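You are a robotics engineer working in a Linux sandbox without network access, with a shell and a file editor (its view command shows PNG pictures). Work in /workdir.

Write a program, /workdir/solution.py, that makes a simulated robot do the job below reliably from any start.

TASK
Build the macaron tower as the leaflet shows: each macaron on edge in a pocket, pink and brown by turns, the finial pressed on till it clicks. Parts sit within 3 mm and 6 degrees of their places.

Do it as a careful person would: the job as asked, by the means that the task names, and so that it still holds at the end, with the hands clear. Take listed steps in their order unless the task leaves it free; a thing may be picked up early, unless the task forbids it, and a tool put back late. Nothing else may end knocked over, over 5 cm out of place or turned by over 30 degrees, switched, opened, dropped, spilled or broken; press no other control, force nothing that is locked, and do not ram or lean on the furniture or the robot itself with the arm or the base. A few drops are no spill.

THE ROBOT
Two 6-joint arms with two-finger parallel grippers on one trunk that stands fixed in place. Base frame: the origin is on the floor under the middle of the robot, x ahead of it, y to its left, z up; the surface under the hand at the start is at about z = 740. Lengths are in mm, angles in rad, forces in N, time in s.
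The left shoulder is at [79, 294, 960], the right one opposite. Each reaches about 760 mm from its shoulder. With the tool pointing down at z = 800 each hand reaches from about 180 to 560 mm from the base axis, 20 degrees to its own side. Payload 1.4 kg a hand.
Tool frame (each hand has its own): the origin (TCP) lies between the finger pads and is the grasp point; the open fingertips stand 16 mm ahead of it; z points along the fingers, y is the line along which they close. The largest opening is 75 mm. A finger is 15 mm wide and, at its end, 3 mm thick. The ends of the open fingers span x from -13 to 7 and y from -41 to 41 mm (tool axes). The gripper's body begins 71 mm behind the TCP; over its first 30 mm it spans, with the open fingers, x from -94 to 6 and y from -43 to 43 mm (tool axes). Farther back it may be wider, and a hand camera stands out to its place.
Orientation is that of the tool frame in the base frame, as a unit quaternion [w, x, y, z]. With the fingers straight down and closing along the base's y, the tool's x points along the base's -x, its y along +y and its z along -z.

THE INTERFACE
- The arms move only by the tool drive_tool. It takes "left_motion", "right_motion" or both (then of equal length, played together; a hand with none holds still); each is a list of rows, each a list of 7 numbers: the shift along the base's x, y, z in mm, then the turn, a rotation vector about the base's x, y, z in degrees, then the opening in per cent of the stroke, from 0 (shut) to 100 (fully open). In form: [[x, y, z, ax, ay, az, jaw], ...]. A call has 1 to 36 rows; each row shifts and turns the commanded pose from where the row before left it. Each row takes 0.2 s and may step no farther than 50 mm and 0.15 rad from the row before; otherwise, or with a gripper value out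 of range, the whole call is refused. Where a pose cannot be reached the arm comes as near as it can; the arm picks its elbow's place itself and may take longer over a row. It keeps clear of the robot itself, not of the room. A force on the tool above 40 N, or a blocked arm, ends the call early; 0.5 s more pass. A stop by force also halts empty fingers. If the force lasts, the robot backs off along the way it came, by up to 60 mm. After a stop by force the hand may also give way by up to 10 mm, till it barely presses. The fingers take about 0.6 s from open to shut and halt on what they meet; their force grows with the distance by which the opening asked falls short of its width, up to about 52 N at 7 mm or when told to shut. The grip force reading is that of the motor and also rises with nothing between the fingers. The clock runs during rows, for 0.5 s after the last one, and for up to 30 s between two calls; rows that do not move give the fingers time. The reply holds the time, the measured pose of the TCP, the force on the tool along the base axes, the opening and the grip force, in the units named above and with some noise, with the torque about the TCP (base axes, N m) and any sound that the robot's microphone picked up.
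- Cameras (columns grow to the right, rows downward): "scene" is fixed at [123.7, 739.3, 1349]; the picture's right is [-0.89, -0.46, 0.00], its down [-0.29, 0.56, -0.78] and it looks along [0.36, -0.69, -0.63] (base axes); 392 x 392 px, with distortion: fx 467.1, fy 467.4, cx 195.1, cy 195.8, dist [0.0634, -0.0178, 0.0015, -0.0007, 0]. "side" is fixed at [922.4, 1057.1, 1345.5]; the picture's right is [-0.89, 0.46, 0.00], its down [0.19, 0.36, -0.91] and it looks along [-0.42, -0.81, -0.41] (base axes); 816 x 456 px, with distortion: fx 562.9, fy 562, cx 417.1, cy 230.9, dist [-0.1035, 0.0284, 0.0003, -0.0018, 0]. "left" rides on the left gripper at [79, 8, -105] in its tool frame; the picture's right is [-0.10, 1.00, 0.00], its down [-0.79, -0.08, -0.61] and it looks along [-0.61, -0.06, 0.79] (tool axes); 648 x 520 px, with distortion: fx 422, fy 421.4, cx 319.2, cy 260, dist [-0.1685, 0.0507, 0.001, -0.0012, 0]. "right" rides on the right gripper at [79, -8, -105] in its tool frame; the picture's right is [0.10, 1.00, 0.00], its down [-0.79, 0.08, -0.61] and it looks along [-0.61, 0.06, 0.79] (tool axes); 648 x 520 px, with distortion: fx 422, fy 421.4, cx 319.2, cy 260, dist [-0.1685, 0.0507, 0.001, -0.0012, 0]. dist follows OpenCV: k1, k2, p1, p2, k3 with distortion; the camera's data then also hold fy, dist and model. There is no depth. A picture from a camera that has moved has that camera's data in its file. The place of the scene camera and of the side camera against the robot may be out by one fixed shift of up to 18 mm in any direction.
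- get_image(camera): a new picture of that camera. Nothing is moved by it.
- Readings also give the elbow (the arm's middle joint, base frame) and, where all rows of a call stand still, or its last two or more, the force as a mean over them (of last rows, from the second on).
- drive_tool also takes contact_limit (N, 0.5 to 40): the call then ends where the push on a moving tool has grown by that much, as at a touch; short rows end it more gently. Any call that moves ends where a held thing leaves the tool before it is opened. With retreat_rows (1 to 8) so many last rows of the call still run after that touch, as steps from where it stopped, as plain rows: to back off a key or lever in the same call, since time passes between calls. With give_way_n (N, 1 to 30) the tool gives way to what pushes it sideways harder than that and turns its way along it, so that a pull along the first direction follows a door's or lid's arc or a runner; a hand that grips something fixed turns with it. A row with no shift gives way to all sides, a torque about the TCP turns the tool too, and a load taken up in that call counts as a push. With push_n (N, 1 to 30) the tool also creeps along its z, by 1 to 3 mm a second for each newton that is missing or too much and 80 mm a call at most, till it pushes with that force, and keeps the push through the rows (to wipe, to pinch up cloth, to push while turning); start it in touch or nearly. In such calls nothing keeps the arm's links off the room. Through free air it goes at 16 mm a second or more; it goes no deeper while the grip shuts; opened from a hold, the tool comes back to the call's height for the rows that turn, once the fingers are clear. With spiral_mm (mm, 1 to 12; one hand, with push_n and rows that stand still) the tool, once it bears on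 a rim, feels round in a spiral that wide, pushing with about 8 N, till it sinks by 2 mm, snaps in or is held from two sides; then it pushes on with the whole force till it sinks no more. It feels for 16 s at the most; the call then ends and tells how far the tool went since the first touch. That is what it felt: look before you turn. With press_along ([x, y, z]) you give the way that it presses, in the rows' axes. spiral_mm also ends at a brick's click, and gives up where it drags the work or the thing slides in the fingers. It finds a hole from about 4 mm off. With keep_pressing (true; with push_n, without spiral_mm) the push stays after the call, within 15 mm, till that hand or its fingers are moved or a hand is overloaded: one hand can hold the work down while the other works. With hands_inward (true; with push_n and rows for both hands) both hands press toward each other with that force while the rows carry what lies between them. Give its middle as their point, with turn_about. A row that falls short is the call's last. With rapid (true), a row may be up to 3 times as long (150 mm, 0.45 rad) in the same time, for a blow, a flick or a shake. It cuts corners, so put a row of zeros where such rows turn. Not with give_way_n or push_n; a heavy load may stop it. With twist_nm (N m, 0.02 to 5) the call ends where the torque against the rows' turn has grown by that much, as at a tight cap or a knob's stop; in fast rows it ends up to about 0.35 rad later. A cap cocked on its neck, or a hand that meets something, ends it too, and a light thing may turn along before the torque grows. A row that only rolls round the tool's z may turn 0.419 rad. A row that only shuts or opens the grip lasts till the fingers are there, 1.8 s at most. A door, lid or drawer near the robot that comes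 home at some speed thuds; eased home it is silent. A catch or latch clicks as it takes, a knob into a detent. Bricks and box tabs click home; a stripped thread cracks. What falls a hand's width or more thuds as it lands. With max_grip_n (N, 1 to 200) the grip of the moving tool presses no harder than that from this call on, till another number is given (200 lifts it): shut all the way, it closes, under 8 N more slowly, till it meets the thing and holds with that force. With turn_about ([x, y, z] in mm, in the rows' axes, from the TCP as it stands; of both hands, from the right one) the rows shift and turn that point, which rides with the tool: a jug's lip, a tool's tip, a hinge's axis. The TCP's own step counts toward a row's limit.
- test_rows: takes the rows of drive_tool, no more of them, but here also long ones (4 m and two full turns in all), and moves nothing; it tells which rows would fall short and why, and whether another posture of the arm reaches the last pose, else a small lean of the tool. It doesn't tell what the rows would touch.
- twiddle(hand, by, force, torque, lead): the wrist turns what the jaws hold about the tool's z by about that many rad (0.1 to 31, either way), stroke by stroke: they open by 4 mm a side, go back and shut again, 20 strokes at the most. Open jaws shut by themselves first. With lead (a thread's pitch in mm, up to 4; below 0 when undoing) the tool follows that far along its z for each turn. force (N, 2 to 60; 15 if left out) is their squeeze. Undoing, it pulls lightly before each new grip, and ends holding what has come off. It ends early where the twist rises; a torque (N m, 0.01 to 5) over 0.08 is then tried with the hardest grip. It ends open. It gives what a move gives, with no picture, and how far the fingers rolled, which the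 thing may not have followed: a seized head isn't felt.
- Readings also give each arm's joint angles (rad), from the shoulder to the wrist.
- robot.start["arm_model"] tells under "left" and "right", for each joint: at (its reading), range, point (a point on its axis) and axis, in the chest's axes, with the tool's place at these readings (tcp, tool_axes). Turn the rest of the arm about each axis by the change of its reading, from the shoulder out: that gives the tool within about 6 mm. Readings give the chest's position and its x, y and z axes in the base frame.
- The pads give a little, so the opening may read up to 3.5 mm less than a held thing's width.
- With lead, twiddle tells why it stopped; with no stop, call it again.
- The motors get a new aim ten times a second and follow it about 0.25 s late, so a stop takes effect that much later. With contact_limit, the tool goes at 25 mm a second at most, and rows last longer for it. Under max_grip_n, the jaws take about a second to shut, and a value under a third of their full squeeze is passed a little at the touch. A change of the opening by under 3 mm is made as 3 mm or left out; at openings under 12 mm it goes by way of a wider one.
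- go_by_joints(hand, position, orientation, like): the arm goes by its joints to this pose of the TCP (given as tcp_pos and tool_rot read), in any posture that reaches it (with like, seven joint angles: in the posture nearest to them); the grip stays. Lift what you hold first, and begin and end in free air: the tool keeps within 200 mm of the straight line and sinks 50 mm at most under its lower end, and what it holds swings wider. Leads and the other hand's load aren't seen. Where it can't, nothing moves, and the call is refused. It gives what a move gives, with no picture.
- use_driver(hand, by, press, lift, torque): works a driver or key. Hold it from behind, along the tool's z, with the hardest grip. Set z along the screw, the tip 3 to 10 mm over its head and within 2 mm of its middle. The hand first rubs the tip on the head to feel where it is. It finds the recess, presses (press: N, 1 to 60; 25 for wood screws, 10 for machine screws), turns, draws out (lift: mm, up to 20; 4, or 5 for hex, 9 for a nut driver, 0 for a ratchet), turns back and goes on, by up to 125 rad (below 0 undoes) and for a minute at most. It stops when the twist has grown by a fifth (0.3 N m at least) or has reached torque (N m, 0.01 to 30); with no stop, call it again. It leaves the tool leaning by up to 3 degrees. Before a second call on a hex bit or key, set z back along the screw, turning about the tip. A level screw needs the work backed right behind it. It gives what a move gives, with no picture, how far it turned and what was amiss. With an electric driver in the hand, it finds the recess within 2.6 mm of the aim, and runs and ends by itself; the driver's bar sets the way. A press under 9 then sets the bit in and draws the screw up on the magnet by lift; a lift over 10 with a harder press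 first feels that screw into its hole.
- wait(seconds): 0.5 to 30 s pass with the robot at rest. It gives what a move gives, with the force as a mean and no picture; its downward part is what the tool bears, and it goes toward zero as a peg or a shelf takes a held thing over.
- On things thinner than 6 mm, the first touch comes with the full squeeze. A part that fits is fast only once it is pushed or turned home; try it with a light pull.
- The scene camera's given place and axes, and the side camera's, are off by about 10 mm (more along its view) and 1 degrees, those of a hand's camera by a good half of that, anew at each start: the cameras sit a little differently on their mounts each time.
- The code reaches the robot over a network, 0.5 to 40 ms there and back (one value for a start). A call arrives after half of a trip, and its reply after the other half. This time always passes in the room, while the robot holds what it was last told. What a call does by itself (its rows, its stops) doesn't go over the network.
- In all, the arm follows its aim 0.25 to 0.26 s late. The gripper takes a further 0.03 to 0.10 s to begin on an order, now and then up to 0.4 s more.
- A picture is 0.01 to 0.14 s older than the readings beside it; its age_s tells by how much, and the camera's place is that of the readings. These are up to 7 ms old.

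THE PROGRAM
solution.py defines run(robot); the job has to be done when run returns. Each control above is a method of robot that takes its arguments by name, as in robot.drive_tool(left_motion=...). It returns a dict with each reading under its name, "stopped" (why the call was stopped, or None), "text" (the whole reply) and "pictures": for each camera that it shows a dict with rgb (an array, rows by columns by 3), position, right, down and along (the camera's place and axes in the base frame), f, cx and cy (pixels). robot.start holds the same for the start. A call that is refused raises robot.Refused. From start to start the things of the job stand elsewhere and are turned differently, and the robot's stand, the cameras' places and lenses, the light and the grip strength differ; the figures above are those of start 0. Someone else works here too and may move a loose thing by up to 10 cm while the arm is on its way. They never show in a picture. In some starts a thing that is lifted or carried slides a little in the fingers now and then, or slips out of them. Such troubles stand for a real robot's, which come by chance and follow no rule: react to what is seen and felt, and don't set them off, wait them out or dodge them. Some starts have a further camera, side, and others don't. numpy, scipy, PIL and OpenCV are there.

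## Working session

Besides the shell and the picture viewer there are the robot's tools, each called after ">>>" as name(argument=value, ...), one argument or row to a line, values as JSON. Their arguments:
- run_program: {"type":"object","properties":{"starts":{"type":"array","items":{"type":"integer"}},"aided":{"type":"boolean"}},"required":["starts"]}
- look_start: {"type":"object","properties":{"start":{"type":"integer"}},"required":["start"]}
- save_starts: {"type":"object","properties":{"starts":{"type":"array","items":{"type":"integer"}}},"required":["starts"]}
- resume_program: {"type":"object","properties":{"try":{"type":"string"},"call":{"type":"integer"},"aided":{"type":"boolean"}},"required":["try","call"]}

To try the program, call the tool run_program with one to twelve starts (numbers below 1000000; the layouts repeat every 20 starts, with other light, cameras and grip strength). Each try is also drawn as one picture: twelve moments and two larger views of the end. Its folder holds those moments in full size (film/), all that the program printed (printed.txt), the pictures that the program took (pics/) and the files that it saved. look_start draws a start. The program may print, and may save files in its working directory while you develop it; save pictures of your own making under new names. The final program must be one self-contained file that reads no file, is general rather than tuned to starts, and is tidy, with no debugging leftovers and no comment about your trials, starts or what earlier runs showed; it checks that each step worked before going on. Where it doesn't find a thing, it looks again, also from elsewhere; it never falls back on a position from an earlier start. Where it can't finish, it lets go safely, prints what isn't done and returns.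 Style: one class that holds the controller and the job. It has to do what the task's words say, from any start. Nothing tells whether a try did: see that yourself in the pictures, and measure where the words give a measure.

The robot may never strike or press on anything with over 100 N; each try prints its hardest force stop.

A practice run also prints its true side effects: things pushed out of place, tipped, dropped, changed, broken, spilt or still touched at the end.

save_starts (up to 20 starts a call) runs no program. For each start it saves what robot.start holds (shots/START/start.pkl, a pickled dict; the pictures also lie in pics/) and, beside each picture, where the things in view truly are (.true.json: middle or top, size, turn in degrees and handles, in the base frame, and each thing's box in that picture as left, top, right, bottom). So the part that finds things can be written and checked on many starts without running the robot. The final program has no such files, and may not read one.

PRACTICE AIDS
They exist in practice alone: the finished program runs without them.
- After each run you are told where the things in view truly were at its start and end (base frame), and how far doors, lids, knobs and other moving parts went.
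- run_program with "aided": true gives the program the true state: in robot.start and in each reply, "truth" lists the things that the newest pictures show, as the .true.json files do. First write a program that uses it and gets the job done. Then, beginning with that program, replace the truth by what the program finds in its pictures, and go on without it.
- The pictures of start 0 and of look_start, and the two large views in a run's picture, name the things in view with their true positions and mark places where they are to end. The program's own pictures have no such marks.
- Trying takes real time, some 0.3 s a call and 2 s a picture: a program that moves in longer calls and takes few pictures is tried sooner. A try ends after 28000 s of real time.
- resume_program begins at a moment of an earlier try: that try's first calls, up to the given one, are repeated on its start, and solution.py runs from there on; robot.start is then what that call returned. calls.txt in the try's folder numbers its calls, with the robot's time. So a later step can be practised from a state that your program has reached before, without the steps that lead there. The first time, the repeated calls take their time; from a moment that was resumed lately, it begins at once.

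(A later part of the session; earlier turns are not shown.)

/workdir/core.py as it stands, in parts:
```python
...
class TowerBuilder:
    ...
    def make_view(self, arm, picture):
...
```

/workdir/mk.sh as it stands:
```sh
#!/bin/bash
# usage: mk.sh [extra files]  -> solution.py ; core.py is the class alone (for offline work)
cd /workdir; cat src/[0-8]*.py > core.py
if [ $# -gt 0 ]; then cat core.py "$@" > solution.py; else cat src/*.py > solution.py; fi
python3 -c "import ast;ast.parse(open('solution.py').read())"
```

```bash
cd /workdir && cat src/40_see.py src/50_find.py src/60_calib.py dev.py e5.py dbg.py
```

```text
    # ---------------------------------------------------------------- pictures

    def look(self, arm):
        """A new picture from the hand's camera."""
        return self.make_view(arm, self.robot.get_image(camera=arm.name)["pictures"][arm.name])

    def make_view(self, arm, picture):
        arm.q = self.solve(arm, self.camera_pose(picture) @ inv(arm.mount))
        rgb = blur(picture["rgb"].astype(np.float32), 0.7)
        coarse = np.log(rgb[::4, ::4].reshape(-1, 3) + 4)
        cast = coarse - coarse.mean(1, keepdims=True)
        plain = (np.abs(cast).max(1) < 0.16) & (coarse.mean(1) > np.percentile(coarse.mean(1), 40)) & (coarse.max(1) < 5.5)
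        red, green, blue = np.moveaxis(rgb * np.exp(-np.median(cast[plain], axis=0)).astype(np.float32), 2, 0)
        grey = (red + green + blue) / 3
        view = SimpleNamespace(arm=arm, q=arm.q.copy(), width=arm.width, grey=grey, light=np.log(grey + 8), masks={},
                               tint=np.dstack([(red - green) * 0.7071, (red + green - 2 * blue) * 0.4082]),
                               focal=np.array([picture["f"], picture.get("fy", picture["f"])]),
                               centre=np.array([picture["cx"], picture["cy"]]),
                               lens=np.array(picture.get("dist", np.zeros(5)), float))
        return self.place_view(view)

    def place_view(self, view):
        """Works out where the camera was, and which pixels the gripper leaves free."""
        view.pose = self.hand_at(view.arm, view.q) @ view.arm.eye
        hidden = np.zeros(view.grey.shape, np.uint8)
        hidden[int(0.8 * len(hidden)):] = 1
        for finger in np.split(self.finger_points(view.width, np.linspace(16, -46, 14)), 2):
            pixels = self.project(self.from_hand(view), finger).reshape(14, -1, 2)
            for slab in zip(pixels, pixels[1:]):
                cv2.fillConvexPoly(hidden, cv2.convexHull(np.vstack(slab).round().astype(np.int32)), 1)
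        view.free = 1 - cv2.dilate(hidden, np.ones((9, 9), np.uint8)).astype(np.float32)
        view.free[:4] = view.free[:, :4] = view.free[:, -4:] = 0
        return view

    @staticmethod
    def from_hand(view):
        """The same picture, with the hand's frame in place of the room's."""
        return SimpleNamespace(**{**vars(view), "pose": view.arm.eye})

    @staticmethod
    def project(view, points):
        seen = (points - view.pose[:3, 3]) @ view.pose[:3, :3]
        flat = np.clip(seen[..., :2] / np.maximum(seen[..., 2:], 1), -3, 3)
        k1, k2, p1, p2, k3 = view.lens
        x, y, r = flat[..., 0], flat[..., 1], (flat ** 2).sum(-1)
        radial = 1 + r * (k1 + r * (k2 + r * k3))
        bent = [x * radial + 2 * p1 * x * y + p2 * (r + 2 * x * x), y * radial + p1 * (r + 2 * y * y) + 2 * p2 * x * y]
        return np.stack(bent, -1) * view.focal + view.centre

    @staticmethod
    def point_at(view, pixel, height):
        """Where the ray through a pixel is at this height."""
        matrix = np.c_[np.diag(view.focal), view.centre].tolist() + [[0, 0, 1]]
        flat = cv2.undistortPoints(np.array([[pixel]], float), np.array(matrix), view.lens).ravel()
        ray = view.pose[:3, :3] @ np.r_[flat, 1]
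        return view.pose[:3, 3] + ray * (height - view.pose[2, 3]) / min(ray[2], -0.05)

    def shade(self, view, colour):
        """How much of this colour each pixel has, measured against grey."""
        return view.tint @ np.float32([np.cos(self.HUES[colour]), np.sin(self.HUES[colour])])

    def mask(self, view, colour):
        """The pixels of this colour."""
        if colour not in view.masks:
            a, b = np.moveaxis(blur(view.tint, 0.8), 2, 0)
            strong = np.hypot(a, b) > 0.17 * (view.grey + 8) + 1.5
            view.masks[colour] = strong & (np.abs(wrap(np.arctan2(b, a) - self.HUES[colour])) < 14 * DEG) & (view.free > 0)
        return view.masks[colour]

    def blobs(self, view, colour, height):
        """Pixel, place at this height and seen area in square mm of each patch of this colour."""
        scale = view.focal[0] / max(view.pose[2, 3] - height, 100)
        brush = cv2.getStructuringElement(cv2.MORPH_ELLIPSE, (2 * int(2.5 * scale) + 1,) * 2)
        whole = cv2.morphologyEx(self.mask(view, colour).astype(np.uint8), cv2.MORPH_CLOSE, brush)
        _, _, stats, pixels = cv2.connectedComponentsWithStats(whole)
        for count, pixel in zip(stats[1:, cv2.CC_STAT_AREA], pixels[1:]):
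            if count >= 25:
                place = self.point_at(view, pixel, height)
                yield pixel, place, count * (norm(place - view.pose[:3, 3]) / view.focal[0]) ** 2

    # ---------------------------------------------------------------- fitting shapes to pictures

    def snap(self, view, image, edges, reach, strong, ridge=0.0):
        """Finds each edge in the image within reach pixels: a rise toward its bright side, or a bright ridge."""
        points, along, bright = edges
        pixels = self.project(view, points)
        normals = unit(self.project(view, points + 0.2 * along) - pixels) @ [[0, 1], [-1, 0]]
        spread = ((self.project(view, points + 0.2 * bright) - pixels) * normals).sum(1) / 0.2
        normals *= np.sign(spread)[:, None]
        half = np.maximum(np.abs(spread) * ridge, 2)[:, None] if ridge else 0.9
        steps = np.arange(-np.ceil(2 * reach) - 1, np.ceil(2 * reach) + 2) / 2
        sideways = normals @ [[0, 1.5], [-1.5, 0]]
        low, middle, high = (sum(sample(image, (pixels + side * sideways)[:, None] + (steps + out * half)[..., None]
                                        * normals[:, None]) for side in (-1, 0, 1)) / 3 for out in (-1, 0, 1))
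        rise = middle - np.maximum(low, high) + (2 * middle - low - high) / 4 if ridge else high - low
        before, here, after = rise[:, :-2], rise[:, 1:-1], rise[:, 2:]
        merit = np.where((here > before) & (here >= after), np.minimum(here, 3 * strong), 0)
        merit *= 1 - 0.6 * (steps[1:-1] / steps[-1]) ** 2
        best = np.arange(len(points)), merit.argmax(1)
        bend = np.minimum(before[best] - 2 * here[best] + after[best], -1e-9)
        offsets = steps[1:-1][best[1]] + np.clip((before[best] - after[best]) / bend / 4, -0.5, 0.5)
        weights = np.where(merit[best] > strong / 5, np.minimum(here[best] / strong, 1), 0)
        return SimpleNamespace(view=view, points=points, pixels=pixels + offsets[:, None] * normals, normals=normals,
                               weights=weights)

    def adjust(self, pose, matches, expected, doubt, tolerance):
        """Moves the pose so that its edges meet the matches; gives it with its support and its information."""
        own = [apply(inv(pose), match.points) for match in matches]
        weights = np.concatenate([match.weights for match in matches])

        def misses(at):
            return np.concatenate([((self.project(match.view, apply(at, points)) - match.pixels) * match.normals).sum(1)
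                                   for match, points in zip(matches, own)])

        miss = misses(pose)
        slopes = np.stack([(misses(moved(pose, step)) - miss) * 1e4 for step in np.eye(6) * 1e-4], 1)
        for _ in range(3):
            trust = weights / (tolerance * (1 + (miss / tolerance) ** 2)) ** 2
            information = slopes.T @ (slopes * trust[:, None])
            pull = gap(pose, expected) / doubt ** 2 - slopes.T @ (trust * miss)
            pose = moved(pose, np.linalg.solve(information + np.diag(doubt ** -2.0), pull))
            miss = misses(pose)
        return pose, (weights * (np.abs(miss) < max(tolerance, 1.2))).sum(), information

    def pocket_edges(self, tier, lines):
        """Points, directions and bright sides of lines on top of the pockets' walls: (inset, side) each."""
        half = np.array(self.POCKET)
        edges = []
        for (inset, side), sign, (across, along, count) in itertools.product(lines, (-1, 1), ((X, Y, 7), (Y, X, 4))):
            for at in np.linspace(-1, 1, count) * (half @ along[:2] - 3.5):
                place = tier.ring * X + self.WALL_TOP * Z + sign * (half @ across[:2] + inset) * across + at * along
                edges.append((place, along, sign * side * across))
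        turns = [frame(2 * np.pi * k / tier.pockets * Z)[:3, :3] for k in range(tier.pockets)]
        return np.concatenate([np.array(edges) @ turn.T for turn in turns]).transpose(1, 0, 2)

    def make_tier(self, name, pose=None):
        tier = SimpleNamespace(name=name, pose=pose, colour=None, **self.TIERS[name])
        tier.parts = [post(tier.rim, -tier.base, 0), post(self.COLUMN, 0, self.COLUMN_TOP), post(6, 0, self.PEG_TOP)]
        tier.solids = tier.parts + [post(tier.rim, 0, self.WALL_TOP)]
        tier.ridges = self.pocket_edges(tier, [(self.WALL / 2, 1)])
        out = np.array([(np.cos(a), np.sin(a), 0) for a in np.arange(0, 2 * np.pi, 7 / tier.rim)])
        tier.edges = np.hstack([self.pocket_edges(tier, [(0, 1), (self.WALL, -1)]), [out * tier.rim, np.cross(Z, out), -out]])
        return tier

    @staticmethod
    def distance(points, things, bodies="solids"):
        """How far each point is, at the least, from these things; below zero inside them."""
        nearest = np.full(points.shape[:-1], 999.0)
        for thing in things:
            own = apply(inv(thing.pose), points)
            flat = np.stack([np.hypot(own[..., 0], own[..., 1]), own[..., 2]], -1)
            for body in getattr(thing, bodies):
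                nearest = np.minimum(nearest, (flat @ body.normals.T - body.offsets).max(-1))
        return nearest

    def in_sight(self, view, points, others, margin=1.5):
        """Which of the points neither the gripper nor one of these things hides."""
        rays = points[:, None] + unit(view.pose[:3, 3] - points)[:, None] * np.arange(4, 120, 3.5)[:, None]
        free = sample(view.free, self.project(view, points)) > 0.99
        near = [thing for thing in others if norm(points - thing.pose[:3, 3], axis=1).min() < 190]
        free[free] = self.distance(rays[free], near, "parts").min(1) > margin
        return free

    def fit_tier(self, tier, views, start, doubt, reach, others=()):
        """The tier's pose near start: first by its walls as bright ridges, then by their edges and its rim."""
        pose, doubt = start, np.array(doubt, float)
        others = [*others, SimpleNamespace(pose=start, parts=tier.parts[1:])]
        stages = [(tier.ridges, far, 0.9 * self.WALL) for far in (9, 6, 4, 2.5) if far <= max(reach, 2.5)]
        share, support, information = 0.0, 0.0, np.zeros((6, 6))
        for (points, along, bright), far, ridge in stages + [(tier.edges, 1.1, 0), (tier.edges, 0.9, 0)]:
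            matches, others[-1].pose = [], pose
            edges = np.array([apply(pose, points), along @ pose[:3, :3].T, bright @ pose[:3, :3].T])
            for view in views:
                scale = view.focal[0] / norm(pose[:3, 3] - view.pose[:3, 3])
                seen = self.in_sight(view, edges[0], others)
                if seen.sum() > 5:
                    matches.append(self.snap(view, view.light, edges[:, seen], far * scale, 0.08 if ridge else 0.05, ridge))
            if not matches:
                break
            pose, agreeing, information = self.adjust(pose, matches, start, doubt, max(0.3 * far * scale, 0.7))
            if ridge:
                support, share = agreeing, agreeing / sum(len(match.points) for match in matches)
        return SimpleNamespace(pose=pose, support=support, share=share, information=information)

    def finger_points(self, width, levels):
        """Points on both fingers' cross sections at these levels along the tool."""
        far, thick = (np.interp(-levels, -self.FINGER[:, 0], column) for column in self.FINGER.T[1:])
        return np.array([(x, side * (width / 2 + y), z) for side in (-1, 1) for z, back, deep in zip(levels, far, thick)
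                         for x in np.linspace(back, self.FINGER_SIDE, 5) for y in (0, deep)])

    def finger_edges(self, width):
        """The open fingers' outlines as the hand's camera sees them."""
        (tip, far, thin), (knee, back, thick), (root, _, thickest), _ = self.FINGER
        edges = []
        for side in (-1, 1):
            near, inner = self.FINGER_SIDE, side * width / 2
            corners = np.array([(near, inner + side * thickest, root), (near, inner + side * thick, knee),
                                (near, inner + side * thin, tip), (near, inner, tip), (far, inner, tip), (back, inner, knee)])
            for a, b, count, bright in zip(corners, corners[1:], (8, 10, 2, 4, 10), (side * Y, side * Y, Z, Z, -X)):
                edges += [(a + (b - a) * at, unit(b - a), bright) for at in np.linspace(0, 1, count + 2)[1:-1]]
        return np.array(edges).transpose(1, 0, 2)

    def find_fingers(self, arm, views):
        """Finds where the camera sits against the fingers, from pictures of the open hand."""
        view = self.from_hand(views[0])
        light = np.mean([view.light for view in views], axis=0)
        points, along, bright = edges = self.finger_edges(arm.width)
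        normals, soft = self.snap(view, light, edges, 1, 0.1).normals, blur(light, 2)
        shifts = np.mgrid[-18:19:1.5, -18:19:1.5, -24:25:2].reshape(3, -1).T @ arm.eye[:3, :3].T
        pixels = self.project(view, points + shifts[:, None])
        rise = sample(soft, pixels + 2.5 * normals) - sample(soft, pixels - 2.5 * normals)
        pose = shift(shifts[np.clip(rise, -0.3, 0.3).sum(1).argmax()])
        grey = np.mean([view.grey / view.grey.mean() for view in views], axis=0)
        for reach in (6, 4, 3, 2):
            match = self.snap(view, grey, (apply(pose, points), along, bright), reach, 0.08)
            pose, support, _ = self.adjust(pose, [match], np.eye(4), np.repeat([8, 0.01], 3), reach / 3)
        if support < len(points) / 3:
            raise RuntimeError(f"the {arm.name} camera doesn't show its fingers")
        arm.eye = inv(pose) @ arm.eye
        return support

    # ---------------------------------------------------------------- finding things

    def spot_tiers(self, view, names, rough):
        """Fits tiers that stand on the table around the gold pegs in a picture; rough allows for a leaning arm."""
        ridges = blur(np.clip(view.light - blur(view.light, 4), -0.1, 0.1), 1.2) * view.free
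        doubt = (25, 25, 25, 0.08, 0.08, 0.2) if rough else (8, 8, 4, 0.015, 0.015, 0.2)
        found = []
        for pixel, _, area in self.blobs(view, "gold", self.table + self.PEG_TOP):
            if not 60 < area < 350:
                continue
            fits = []
            for tier in map(self.make_tier, names):
                tries = self.random.normal(size=(1500 if rough else 300, 4)) * [0.4 * doubt[2], *[0.6 * doubt[3]] * 2, 9]
                middle = (self.COLUMN_TOP + self.PEG_TOP) / 2
                peg = self.point_at(view, pixel, self.table + tier.base + middle)
                ray = unit(peg - view.pose[:3, 3])
                poses = np.array([frame((a, b, 0), peg + ray * far) @ frame(yaw * Z, -middle * Z) for far, a, b, yaw in tries])
                walls = tier.ridges[0, ::2] @ poses[:, :3, :3].transpose(0, 2, 1) + poses[:, None, :3, 3]
                scores = sample(ridges, self.project(view, walls)).sum(1)
                for best in np.argsort(-scores)[:3]:
                    fit = self.fit_tier(tier, [view], poses[best], doubt, 6)
                    fit.name, fit.view = tier.name, view
                    fits.append(fit)
            best = max(fits, key=lambda fit: fit.support * fit.share ** 2)
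            if best.share > 0.75 and best.support > 35:
                found.append(best)
        return found

    # ---------------------------------------------------------------- calibration

    def note_sighting(self, tier, fit):
        """Keeps a tier's pose as the camera saw it, to calibrate the arm by."""
        spread = inv(fit.information + np.eye(6) * 1e-3) + np.diag(np.repeat([0.6, 0.004], 3) ** 2)
        self.sightings.append(SimpleNamespace(tier=tier, arm=fit.view.arm, q=fit.view.q, pose=inv(fit.view.pose) @ fit.pose,
                                              weights=np.linalg.cholesky(inv(spread)).T))

    def calibrate(self):
        """Finds the arms' errors and the tiers' places that explain all sightings of the tiers on the table."""
        tiers = list({id(sighting.tier): sighting.tier for sighting in self.sightings}.values())
        doubt = np.r_[0.025, 0.04, 0.05, 0.07, 0.04, 0.05, 0.004, 0.004, 0.015, 0.02, [2] * 3, [0.008] * 3]

        def unpack(values):
            table, places = 740 + values[32], values[33:].reshape(-1, 3)
            poses = {id(tier): frame(yaw * Z, (x, y, table + tier.base)) for tier, (x, y, yaw) in zip(tiers, places)}
            return dict(left=values[:16], right=values[16:32]), table, poses

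        def misses(values):
            errors, _, poses = unpack(values)
            rows = [values[:32] / np.tile(doubt, 2), values[32:33] / 3]
            for seen in self.sightings:
                pose = self.hand_at(seen.arm, seen.q, errors[seen.arm.name]) @ seen.arm.eye @ seen.pose
                miss = seen.weights @ gap(self.turned_like(seen.tier, pose, poses[id(seen.tier)]), poses[id(seen.tier)])
                rows.append(miss / (1 + miss @ miss / 60) ** 0.25)
            return np.concatenate(rows)

        start = np.r_[self.left.errors, self.right.errors, self.table - 740,
                      np.ravel([(*tier.pose[:2, 3], heading(tier.pose[:, 0])) for tier in tiers])]
        result = least_squares(misses, start, x_scale="jac", max_nfev=12, ftol=1e-3)
        errors, self.table, poses = unpack(result.x)
        for arm in self.arms:
            arm.errors = errors[arm.name]
        for tier in tiers:
            tier.pose = poses[id(tier)]
        return norm(result.fun[33:].reshape(-1, 6), axis=1)

    @staticmethod
    def turned_like(tier, pose, like):
        """The same tier pose, told by the pocket that is nearest to the first pocket of like."""
        turn = heading(like[:, 0]) - heading(pose[:, 0])
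        return pose @ frame((turn - wrap(turn, 2 * np.pi / tier.pockets)) * Z)

    def sweep(self, arm):
        """Pictures from above that cover the table on this arm's side."""
        self.park(self.other(arm))
        views = []
        for yaw, reach, lean in ((0.6, 200, -0.2), (0.45, 330, 0.1), (-0.15, 340, 0.15), (-0.7, 340, 0.1), (-0.7, 200, -0.25), (0, 170, -0.4)):
            yaw *= arm.side
            self.travel(arm, pointing(np.r_[arm.base[:2] + reach * np.array([np.cos(yaw), np.sin(yaw)]), self.table + 250], yaw, lean))
            views.append(self.look(arm))
        return views

    def survey(self):
        """Finds the tiers and calibrates both arms on them; gives the pictures of the sweep."""
        self.tiers = {name: self.make_tier(name) for name in self.TIERS}
        self.things += self.tiers.values()
        self.ceiling, views = 150, []
        for arm in self.arms:
            views += self.sweep(arm)
            self.find_fingers(arm, views[-6:])
        for view in views:
            for fit in self.spot_tiers(self.place_view(view), self.TIERS, rough=True):
                self.tiers[fit.name].pose = fit.pose
                self.note_sighting(self.tiers[fit.name], fit)
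        self.log("cal", self.calibrate())
        self.ceiling = 60
        for arm in reversed(self.arms):
            self.park(self.other(arm))
            own = min(list(self.tiers.values())[1:], key=lambda tier: norm(tier.pose[:3, 3] - arm.base))
            large = self.tiers["large tier"]
            for tier, far, roll, lean in ((own, 200, 0, -0.3), (own, 200, 1.5, 0), (large, 230, 1.2, 0.2), (large, 230, -1.4, 0), (own, 220, -1.2, 0.3)):
                view = self.watch(arm, tier.pose[:3, 3], far, roll, lean, row=190)
                fit = self.fit_tier(tier, [view], tier.pose, (8, 8, 8, 0.03, 0.03, 0.05), 9)
                fit.view = view
                self.log(arm.name, tier.name, int(fit.support), fit.share, gap(tier.pose, fit.pose))
                if fit.share > 0.75 and fit.support > 35:
                    self.note_sighting(tier, fit)
        self.log("cal", self.calibrate())
        return [self.place_view(view) for view in views]



# ---- development only
import pickle, time, sys, traceback
np.set_printoptions(precision=2,suppress=True,linewidth=200)
class Rec:
    def __init__(s,robot):
        s.r=robot; s.Refused=robot.Refused; s.start=robot.start; s.calls=[]; s.f=open('log.txt','w'); s.pics=0; s.clock=0
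    def log(s,*a): print('[%d p%d %.0fs]'%(len(s.calls),s.pics,s.clock),*[('%.2f'%x if isinstance(x,(float,np.floating)) else x) for x in a],file=s.f,flush=True)
    def __getattr__(s,n):
        f=getattr(s.r,n)
        def call(**k):
            r=f(**k)
            c={a:b for a,b in r.items() if a not in('pictures',)}
            c['pictures']={cn:{a:b for a,b in p.items() if a!='rgb'} for cn,p in r.get('pictures',{}).items()}
            for cn,p in r.get('pictures',{}).items():
                s.pics+=1; c['pictures'][cn]['png']=cv2.imencode('.png',p['rgb'],[cv2.IMWRITE_PNG_COMPRESSION,1])[1]
            s.calls.append((n,k,c)); s.clock=r.get('clock',s.clock)
            odd=[l for l in r['text'].split('\n') if l and not l.startswith(('left_','right_','clock','chest','taken','left joints allow','right joints allow'))]
            if odd and n!='get_image': s.log('TEXT',odd)
            return r
        return call
    def save(s,b=None):
        st=None if b is None else dict(arms={a.name:(a.errors,a.eye) for a in b.arms},table=b.table,things=[(t.name,t.colour,t.pose) for t in b.things])
        pickle.dump((s.start,s.calls,st),open('rec.pkl','wb'))
def make(robot):
    R=Rec(robot); b=TowerBuilder(R); b.log=R.log; return R,b
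def run(robot):
    R,b=make(robot)
    try:
        views=b.survey()
        for t in b.tiers.values(): b.log(t.name,t.pose[:3,3],np.degrees(heading(t.pose[:,0])))
        for a in b.arms: b.log(a.errors[:10]*1e3,a.errors[10:13],a.errors[13:]*1e3)
        b.log(b.table)
        a=b.left; b.ceiling=60
        for a,col in((b.left,'pink'),(b.left,'brown'),(b.right,'green'),(b.right,'yellow')):
            b.park(b.other(a))
            P=[p for v in views if v.arm is a for px,p,ar in b.blobs(v,col,765) if 700<ar<1600 and px[1]<200 and abs(p[1])<470 and p[0]<520]
            p=np.median(P,axis=0);p=min(P,key=lambda x:norm(x-p));b.log(col,p)
            for roll,lean in((0,-.3),(1.5*a.side,-.1)): b.watch(a,p,160,roll,lean,row=170)
        P=[p for v in views if v.arm is a for px,p,ar in b.blobs(v,'gold',750) if 350<ar<750 and px[1]<200];b.log(np.array(P))
        Y_=[p for v in views if v.arm is a for px,p,ar in b.blobs(v,'yellow',765) if 800<ar<1600 and px[1]<200]
        p=max(P,key=lambda x:min(norm(x-y) for y in Y_+[b.tiers['large tier'].pose[:3,3],b.tiers['small tier'].pose[:3,3]]))
        for roll,lean in((0,-.3),(1.5,-.1),(-1.2,.2)): b.watch(a,p,160,roll,lean,row=170)
    except Exception: b.log(traceback.format_exc())
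    finally: R.save(b)
import cv2,numpy as np
from core import apply,inv
def draw(b,v,rgb,pts,col=(0,0,255),s=1,im=None):
    if im is None: im=cv2.resize(np.ascontiguousarray(rgb[...,::-1]),None,fx=s,fy=s,interpolation=cv2.INTER_CUBIC)
    for p in b.project(v,np.asarray(pts,float)):
        if np.abs(p).max()<3000: cv2.circle(im,tuple(int(round(((x+.5)*s-.5)*8)) for x in p),8,col,-1,cv2.LINE_AA,3)
    return im
```

View /workdir/start0/pics/000_side.png

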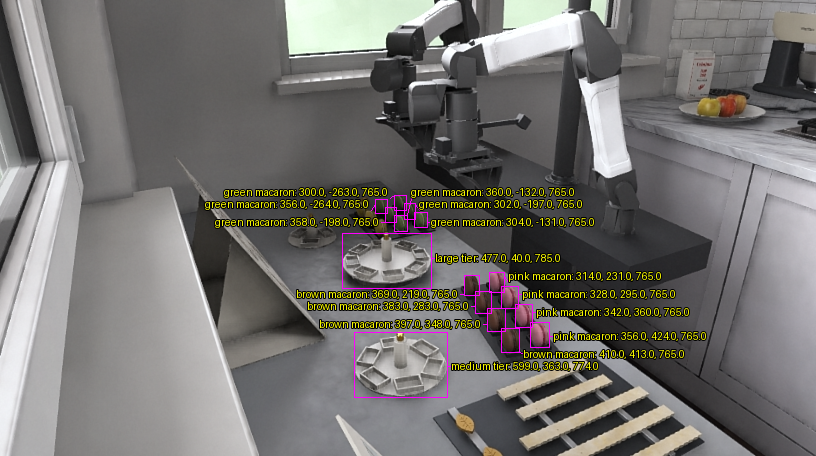

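```bash
cd /workdir && cat m.py && cat runs/010_start5/log.txt | cut -c1-200 && ls runs runs/010_start5 runs/010_start5/film runs/010_start5/pics | head -120
```

```text
import sys,cv2,numpy as np
out=sys.argv[1];cols=int(sys.argv[2]);sc=float(sys.argv[3])
ims=[]
for f in sys.argv[4:]:
    im=cv2.imread(f); im=cv2.resize(im,None,fx=sc,fy=sc,interpolation=cv2.INTER_AREA if sc<1 else cv2.INTER_CUBIC)
    cv2.putText(im,f.split('/')[-1][:-4],(3,14),0,0.5,(0,255,255),1); ims.append(im)
h=max(i.shape[0] for i in ims);w=max(i.shape[1] for i in ims)
rows=(len(ims)+cols-1)//cols
M=np.zeros((rows*h,cols*w,3),np.uint8)
for k,i in enumerate(ims): M[k//cols*h:k//cols*h+i.shape[0],k%cols*w:k%cols*w+i.shape[1]]=i
cv2.imwrite(out,M)
[1 p0 3s] TEXT ["right joints allow a turn about the tool's z of: [2.094, -2.094]"]
[2 p0 8s] TEXT ["left joints allow a turn about the tool's z of: [1.571, -1.571]"]
[4 p1 10s] TEXT ["left joints allow a turn about the tool's z of: [2.094, -2.094]"]
[6 p2 14s] TEXT ["left joints allow a turn about the tool's z of: [2.094, -2.094]"]
[8 p3 16s] TEXT ["left joints allow a turn about the tool's z of: [2.094, -2.094]"]
[10 p4 18s] TEXT ["left joints allow a turn about the tool's z of: [0.0, 0.0]"]
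[12 p5 19s] TEXT ['left hand out of reach, approached as far as the arm can: row 1 (row 1: joint 4 at its end (1 is at the shoulder); short by 6.0 mm and 0.035 rad)', "left joints allow a turn about t
[14 p6 24s] TEXT ["left joints allow a turn about the tool's z of: [2.094, -2.094]"]
[15 p6 25s] TEXT ["right joints allow a turn about the tool's z of: [1.745, -1.745]"]
[17 p7 28s] TEXT ["right joints allow a turn about the tool's z of: [2.094, -2.094]"]
[19 p8 30s] TEXT ["right joints allow a turn about the tool's z of: [2.094, -2.094]"]
[21 p9 33s] TEXT ["right joints allow a turn about the tool's z of: [2.094, -2.094]"]
[23 p10 36s] TEXT ["right joints allow a turn about the tool's z of: [0.0, 0.0]"]
[25 p11 36s] TEXT ['right hand out of reach, approached as far as the arm can: row 2 (row 2: joint 4 at its end (1 is at the shoulder); short by 11.0 mm and 0.052 rad)', "right joints allow a turn abo
[26 p12 36s] cal [2.59 2.16 1.26 2.81 1.98 3.64 1.88 1.2  1.7 ]
[27 p12 54s] TEXT ["right joints allow a turn about the tool's z of: [2.094, -1.92]"]
[28 p13 54s] right small tier 59 0.99 [ 3.64 -0.8   0.25  0.    0.    0.01]
[29 p13 58s] TEXT ["right joints allow a turn about the tool's z of: [0.873, -0.349]"]
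[30 p14 58s] right small tier 55 1.00 [ 2.39 -2.53  0.19  0.   -0.    0.  ]
[31 p14 62s] TEXT ["right joints allow a turn about the tool's z of: [3.491, -0.698]"]
[32 p15 62s] right large tier 154 0.99 [-0.26 -1.57 -0.68 -0.    0.   -0.  ]
[33 p15 67s] TEXT ["right joints allow a turn about the tool's z of: [0.698, -3.491]"]
[34 p16 67s] right large tier 149 0.99 [ 0.88  0.11 -0.98  0.01  0.01 -0.  ]
[35 p16 70s] TEXT ["right joints allow a turn about the tool's z of: [0.873, -3.316]"]
[36 p17 70s] right small tier 56 1.00 [ 1.93  1.78 -0.64 -0.    0.01  0.  ]
[37 p17 74s] TEXT ["right joints allow a turn about the tool's z of: [1.745, -1.571]"]
[38 p17 78s] TEXT ["left joints allow a turn about the tool's z of: [2.094, -2.094]"]
[39 p18 78s] left medium tier 129 1.00 [-6.62  0.41 -8.76  0.01  0.04 -0.  ]
[40 p18 82s] TEXT ["left joints allow a turn about the tool's z of: [3.665, -0.524]"]
[41 p19 82s] left medium tier 114 0.99 [ 0.55  2.08 -3.6  -0.    0.02  0.  ]
[42 p19 85s] TEXT ["left joints allow a turn about the tool's z of: [3.316, -0.698]"]
[43 p20 85s] left large tier 158 1.00 [ 0.53  0.64 -4.33  0.    0.02  0.  ]
[44 p20 90s] TEXT ["left joints allow a turn about the tool's z of: [0.698, -0.349]"]
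[45 p21 90s] left large tier 163 1.00 [ -3.17   5.25 -11.2    0.01   0.02   0.  ]
[46 p21 94s] TEXT ["left joints allow a turn about the tool's z of: [0.873, -3.316]"]
[47 p22 94s] left medium tier 110 1.00 [-2.11  3.37 -0.24  0.    0.    0.01]
[47 p22 94s] cal [3.81 2.9  2.26 4.   1.4  4.84 1.62 1.57 1.56 2.23 1.29 1.42 2.69 2.52 3.93 2.15 3.32 3.61 2.78]
[47 p22 94s] large tier [408.42 -64.37 768.33] 92.17
[47 p22 94s] medium tier [455.91 221.56 746.33] 158.92
[47 p22 94s] small tier [ 623.02 -358.21  746.33] 41.09
[47 p22 94s] [-58.82  -6.22  16.25  14.23 -27.76 -39.78   2.37   5.44  11.06  -1.89] [1.2  0.85 0.13] [ 0.02 -8.2   0.42]
[47 p22 94s] [ 31.58  -3.28  -1.72 -71.86 -29.55  73.53   1.71   3.5    4.55   9.94] [-0.39 -0.06  0.53] [-3.71 -3.03  1.93]
[47 p22 94s] 743.33
[47 p22 94s] pink [246.3  232.63 765.  ]
[48 p22 99s] TEXT ["left joints allow a turn about the tool's z of: [2.094, -2.094]"]
[50 p23 102s] TEXT ["left joints allow a turn about the tool's z of: [3.665, -0.698]"]
[51 p24 102s] brown [298.77 235.85 765.  ]
[52 p24 106s] TEXT ["left joints allow a turn about the tool's z of: [2.094, -2.094]"]
[54 p25 110s] TEXT ["left joints allow a turn about the tool's z of: [3.665, -0.698]"]
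[56 p26 113s] TEXT ["left joints allow a turn about the tool's z of: [2.269, -2.094]"]
[56 p26 113s] green [ 309.32 -371.89  765.  ]
[57 p26 116s] TEXT ["right joints allow a turn about the tool's z of: [2.269, -1.92]"]
[59 p27 120s] TEXT ["right joints allow a turn about the tool's z of: [0.698, -3.491]"]
[60 p28 120s] yellow [ 422.55 -437.13  765.  ]
[61 p28 124s] TEXT ["right joints allow a turn about the tool's z of: [2.094, -1.92]"]
[63 p29 128s] TEXT ["right joints allow a turn about the tool's z of: [0.698, -3.491]"]
[64 p30 128s] [[ 436.79 -308.29  750.  ]]
[65 p30 134s] TEXT ["right joints allow a turn about the tool's z of: [2.094, -1.92]"]
[67 p31 138s] TEXT ["right joints allow a turn about the tool's z of: [3.665, -0.524]"]
[69 p32 143s] TEXT ["right joints allow a turn about the tool's z of: [1.047, -3.142]"]
runs:
002_start1
003_start0
004_start14
005_start11
005_start18
005_start5
006_start11
006_start5
007_start5
008_start5
009_start11
010_start2
010_start5

runs/010_start5:
calls.txt
film
film.png
log.txt
pics
printed.txt
rec.pkl
solution.py

runs/010_start5/film:
00_0s.png
01_14s.png
02_19s.png
03_30s.png
04_54s.png
05_67s.png
06_74s.png
07_90s.png
08_106s.png
09_120s.png
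10_128s.png
11_143s.png

runs/010_start5/pics:
000_left.json
000_left.png
000_right.json
000_right.png
000_scene.json
000_scene.png
000_side.json
000_side.png
004_left.json
004_left.png
006_left.json
006_left.png
009_left.json
009_left.png
011_left.json
011_left.png
013_left.json
013_left.png
016_left.json
016_left.png
020_right.json
020_right.png
022_right.json
022_right.png
025_right.json
025_right.png
027_right.json
027_right.png
029_right.json
029_right.png
032_right.json
032_right.png
035_right.json
035_right.png
037_right.json
037_right.png
040_right.json
040_right.png
043_right.json
043_right.png
045_right.json
045_right.png
049_left.json
049_left.png
052_left.json
052_left.png
054_left.json
054_left.png
057_left.json
057_left.png
059_left.json
059_left.png
062_left.json
062_left.png
064_left.json
064_left.png
067_left.json
067_left.png
069_left.json
069_left.png
073_right.json
073_right.png
076_right.json
076_right.png
078_right.json
078_right.png
081_right.json
081_right.png
083_right.json
083_right.png
086_right.json
086_right.png
088_right.json
088_right.png
```

```bash
cd /workdir && P=runs/010_start5/pics; ls $P/*.png | tail -12; python3 m.py v/a.png 3 0.8 $P/062_left.png $P/064_left.png $P/067_left.png $P/073_right.png $P/078_right.png $P/081_right.png $P/083_right.png $P/086_right.png $P/088_right.png
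```

```text
runs/010_start5/pics/059_left.png
runs/010_start5/pics/062_left.png
runs/010_start5/pics/064_left.png
runs/010_start5/pics/067_left.png
runs/010_start5/pics/069_left.png
runs/010_start5/pics/073_right.png
runs/010_start5/pics/076_right.png
runs/010_start5/pics/078_right.png
runs/010_start5/pics/081_right.png
runs/010_start5/pics/083_right.png
runs/010_start5/pics/086_right.png
runs/010_start5/pics/088_right.png
```

View /workdir/v/a.png

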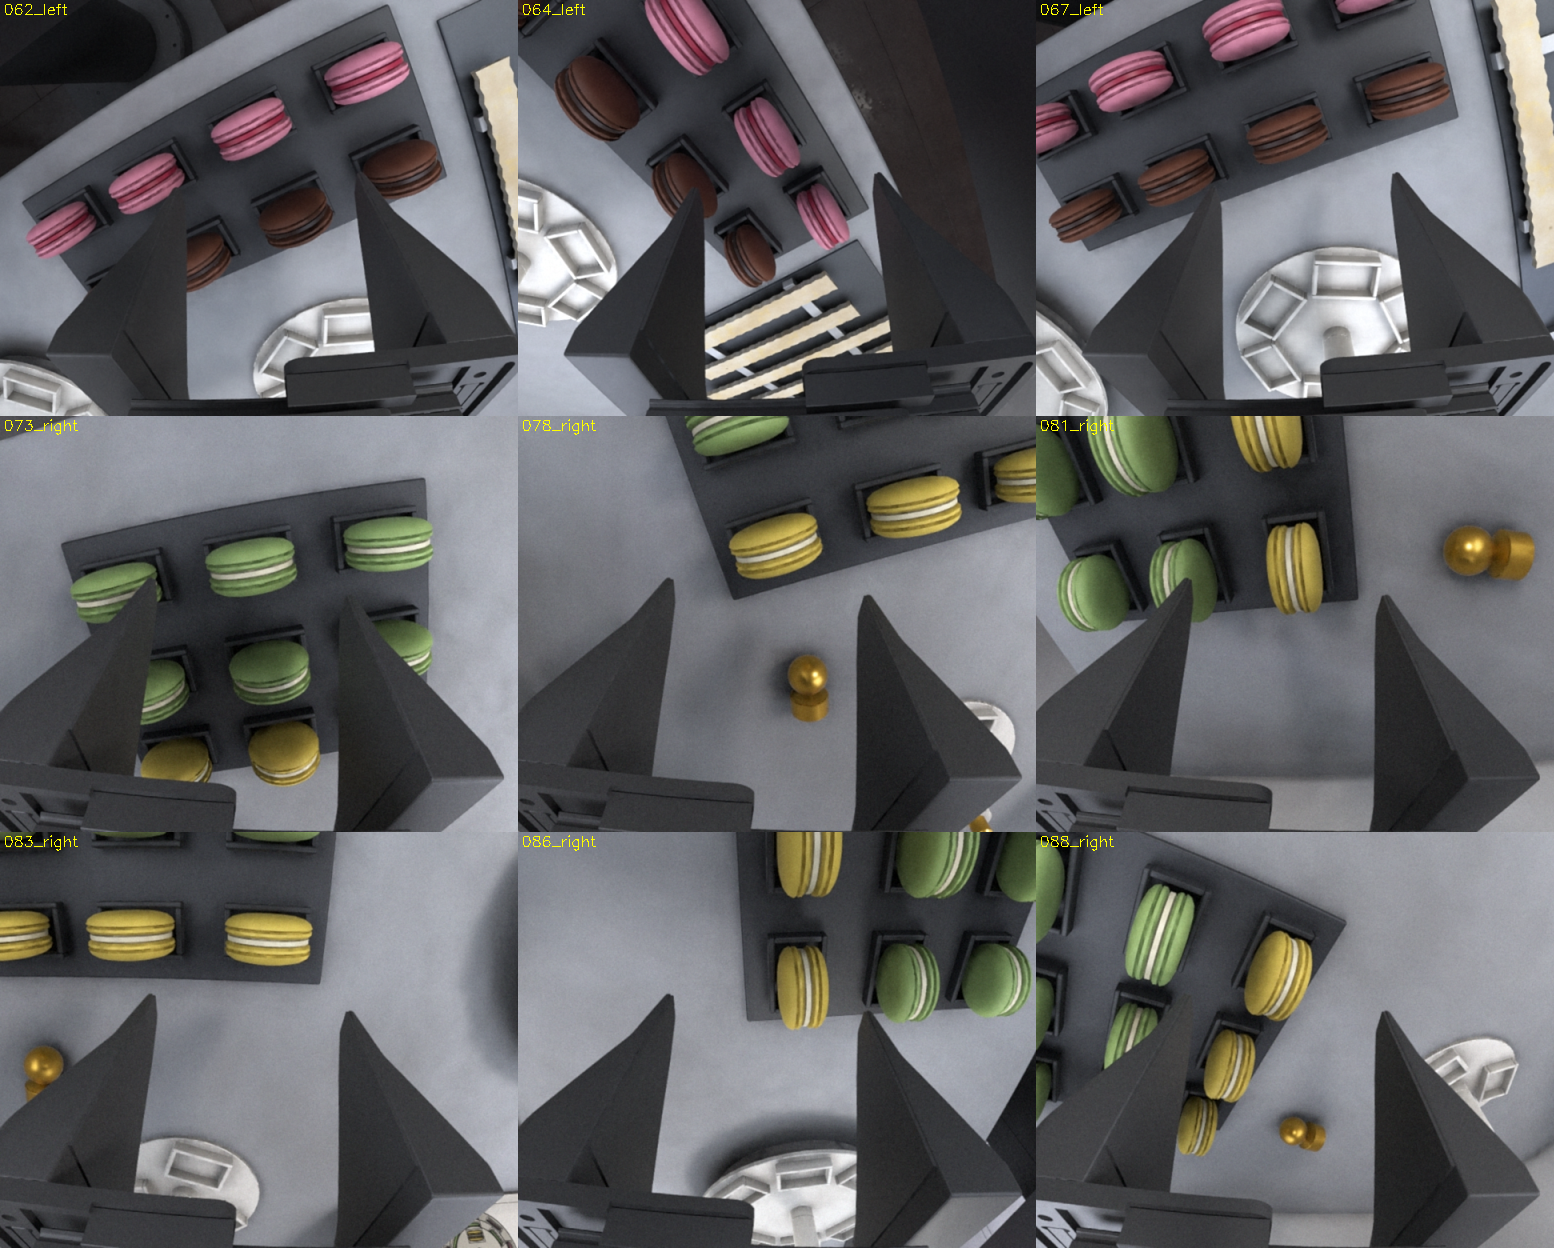

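```bash
cd /workdir && cat > off.py <<'EOF'
import pickle,cv2,numpy as np,types,sys
import core
from core import *
np.set_printoptions(precision=2,suppress=True,linewidth=200)
def load(run,state=True):
    start,calls,st=pickle.load(open(f'runs/{run}/rec.pkl','rb'))
    b=TowerBuilder(types.SimpleNamespace(start=start)); b.log=print
    if state and st:
        for a in b.arms: a.errors,a.eye=st['arms'][a.name]
        b.table=st['table']
    b.st=st; b.calls=calls
    return b
def getview(b,i):
    n,k,r=b.calls[i]; cam=k['camera']; p=dict(r['pictures'][cam]); p['rgb']=cv2.imdecode(p['png'],1)
    a=b.left if cam=='left' else b.right
    for j in range(i,-1,-1):
        if cam+'_width' in b.calls[j][2]: a.width=b.calls[j][2][cam+'_width'];break
    v=b.make_view(a,p); v.rgb=p['rgb']; v.i=i; return v
def pics(b): return [i for i,c in enumerate(b.calls) if c[0]=='get_image' and c[1]['camera'] in('left','right')]
EOF
./mk.sh dev.py e5.py; python3 - <<'EOF'
from off import *
b=load('010_start5'); print(pics(b)); print(b.calls[3][2].keys())
import json
t=json.load(open('shots/5/pics/000_scene.true.json')) if False else None
import glob
for f in glob.glob('shots/5/pics/*.true.json')[:1]:
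    for x in json.load(open(f))['things']: print({k:v for k,v in x.items() if k!='box'})
EOF
```

```text
[2, 4, 6, 8, 10, 12, 15, 17, 19, 21, 23, 25, 27, 29, 31, 33, 35, 38, 40, 42, 44, 46, 48, 50, 52, 54, 57, 59, 61, 63, 65, 67, 69]
dict_keys(['stopped', 'text', 'clock', 'left_tcp_pos', 'left_tool_rot', 'left_wrist_force', 'left_mean force', 'left_torque', 'left_width', 'left_grasp_force', 'left_joint angles', 'left_elbow', 'right_tcp_pos', 'right_tool_rot', 'right_wrist_force', 'right_mean force', 'right_torque', 'right_width', 'right_grasp_force', 'right_joint angles', 'right_elbow', "left joints allow a turn about the tool's z of", 'chest position', 'chest axes', 'pictures'])
{'name': 'large tier', 'centre': [399.0, -82.0, 785.0], 'size': [196.0, 196.0, 90.0], 'yaw': 0.0, 'tilt': 0, 'foot_top_z': [740.0, 830.0]}
{'name': 'pink macaron', 'centre': [246.0, 92.0, 765.0], 'size': [41.0, 41.0, 22.0], 'yaw': -91.0, 'tilt': 90, 'foot_top_z': [744.0, 785.0]}
{'name': 'brown macaron', 'centre': [302.0, 91.0, 765.0], 'size': [41.0, 41.0, 22.0], 'yaw': -91.0, 'tilt': 90, 'foot_top_z': [744.0, 785.0]}
{'name': 'pink macaron', 'centre': [247.0, 158.0, 765.0], 'size': [41.0, 41.0, 22.0], 'yaw': -91.0, 'tilt': 90, 'foot_top_z': [744.0, 785.0]}
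{'name': 'brown macaron', 'centre': [303.0, 157.0, 765.0], 'size': [41.0, 41.0, 22.0], 'yaw': -91.0, 'tilt': 90, 'foot_top_z': [744.0, 785.0]}
{'name': 'pink macaron', 'centre': [247.0, 224.0, 765.0], 'size': [41.0, 41.0, 22.0], 'yaw': -91.0, 'tilt': 90, 'foot_top_z': [744.0, 785.0]}
{'name': 'brown macaron', 'centre': [303.0, 223.0, 765.0], 'size': [41.0, 41.0, 22.0], 'yaw': -91.0, 'tilt': 90, 'foot_top_z': [744.0, 785.0]}
{'name': 'pink macaron', 'centre': [248.0, 290.0, 765.0], 'size': [41.0, 41.0, 22.0], 'yaw': -91.0, 'tilt': 90, 'foot_top_z': [744.0, 785.0]}
{'name': 'brown macaron', 'centre': [304.0, 289.0, 765.0], 'size': [41.0, 41.0, 22.0], 'yaw': -91.0, 'tilt': 90, 'foot_top_z': [744.0, 785.0]}
{'name': 'medium tier', 'centre': [460.0, 201.0, 774.0], 'size': [154.0, 154.0, 68.0], 'yaw': 6.0, 'tilt': 0, 'foot_top_z': [740.0, 808.0]}
{'name': 'green macaron', 'centre': [340.0, -454.0, 765.0], 'size': [41.0, 41.0, 22.0], 'yaw': -92.0, 'tilt': 90, 'foot_top_z': [744.0, 785.0]}
{'name': 'green macaron', 'centre': [342.0, -388.0, 765.0], 'size': [41.0, 41.0, 22.0], 'yaw': -92.0, 'tilt': 90, 'foot_top_z': [744.0, 785.0]}
{'name': 'green macaron', 'centre': [345.0, -322.0, 765.0], 'size': [41.0, 41.0, 22.0], 'yaw': -92.0, 'tilt': 90, 'foot_top_z': [744.0, 785.0]}
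{'name': 'green macaron', 'centre': [284.0, -452.0, 765.0], 'size': [41.0, 41.0, 22.0], 'yaw': -92.0, 'tilt': 90, 'foot_top_z': [744.0, 785.0]}
{'name': 'green macaron', 'centre': [286.0, -386.0, 765.0], 'size': [41.0, 41.0, 22.0], 'yaw': -92.0, 'tilt': 90, 'foot_top_z': [744.0, 785.0]}
{'name': 'green macaron', 'centre': [289.0, -320.0, 765.0], 'size': [41.0, 41.0, 22.0], 'yaw': -92.0, 'tilt': 90, 'foot_top_z': [744.0, 785.0]}
```

```bash
cd /workdir && python3 - <<'EOF'
from off import *
b=load('010_start5')
def crop(i,x,y,w,h,s): 
    v=getview(b,i); return cv2.resize(v.rgb[y:y+h,x:x+w,::-1],None,fx=s,fy=s,interpolation=cv2.INTER_CUBIC)
A=np.vstack([np.hstack([crop(65,270,85,130,100,5),crop(63,500,120,130,100,5)]),np.hstack([crop(48,395,35,130,100,5),crop(52,290,115,130,100,5)])])
cv2.imwrite('v/a.png',A)
for i in (48,52,57,63,65):
    v=getview(b,i)
    h=np.degrees(np.arctan2(v.tint[...,1],v.tint[...,0])); s=np.hypot(v.tint[...,0],v.tint[...,1])/(v.grey+8)
    m=s>0.2
    print(i,[(k*4,int(c)) for k,c in enumerate(np.histogram(h[m],np.arange(0,140,4))[0]) if c>150])
v=getview(b,63);h=np.degrees(np.arctan2(v.tint[...,1],v.tint[...,0]));s=np.hypot(v.tint[...,0],v.tint[...,1])/(v.grey+8)
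for nm,(x0,x1,y0,y1) in dict(gold=(500,630,130,210),yel=(285,365,130,250)).items():
    m=s[y0:y1,x0:x1]>0.2; print(nm,np.percentile(h[y0:y1,x0:x1][m],[5,25,50,75,95]),np.percentile(s[y0:y1,x0:x1][m],[5,25,50,75,95]))
EOF
```

```text
48 [(8, 192), (12, 1994), (16, 12482), (20, 4798), (32, 294), (36, 1482), (40, 5773), (44, 4882), (68, 1002)]
52 [(8, 223), (12, 3019), (16, 10788), (20, 1562), (32, 237), (36, 1240), (40, 7457), (44, 8598), (68, 2017), (72, 561)]
57 [(72, 1827), (76, 7594), (80, 507), (92, 154), (96, 313), (100, 532), (104, 1673), (108, 12669), (112, 11418), (116, 1382)]
63 [(64, 1082), (68, 4383), (72, 1916), (76, 10028), (80, 358), (100, 189), (104, 1397), (108, 6824), (112, 11576), (116, 4525), (120, 450)]
65 [(64, 386), (68, 1868), (72, 2097), (76, 13408), (80, 432), (100, 307), (104, 1032), (108, 609)]
gold [66.08 68.87 70.32 71.24 73.14] [0.32 0.62 0.68 0.72 0.9 ]
yel [74.83 76.89 77.87 78.67 79.63] [0.28 0.48 0.54 0.56 0.64]
```

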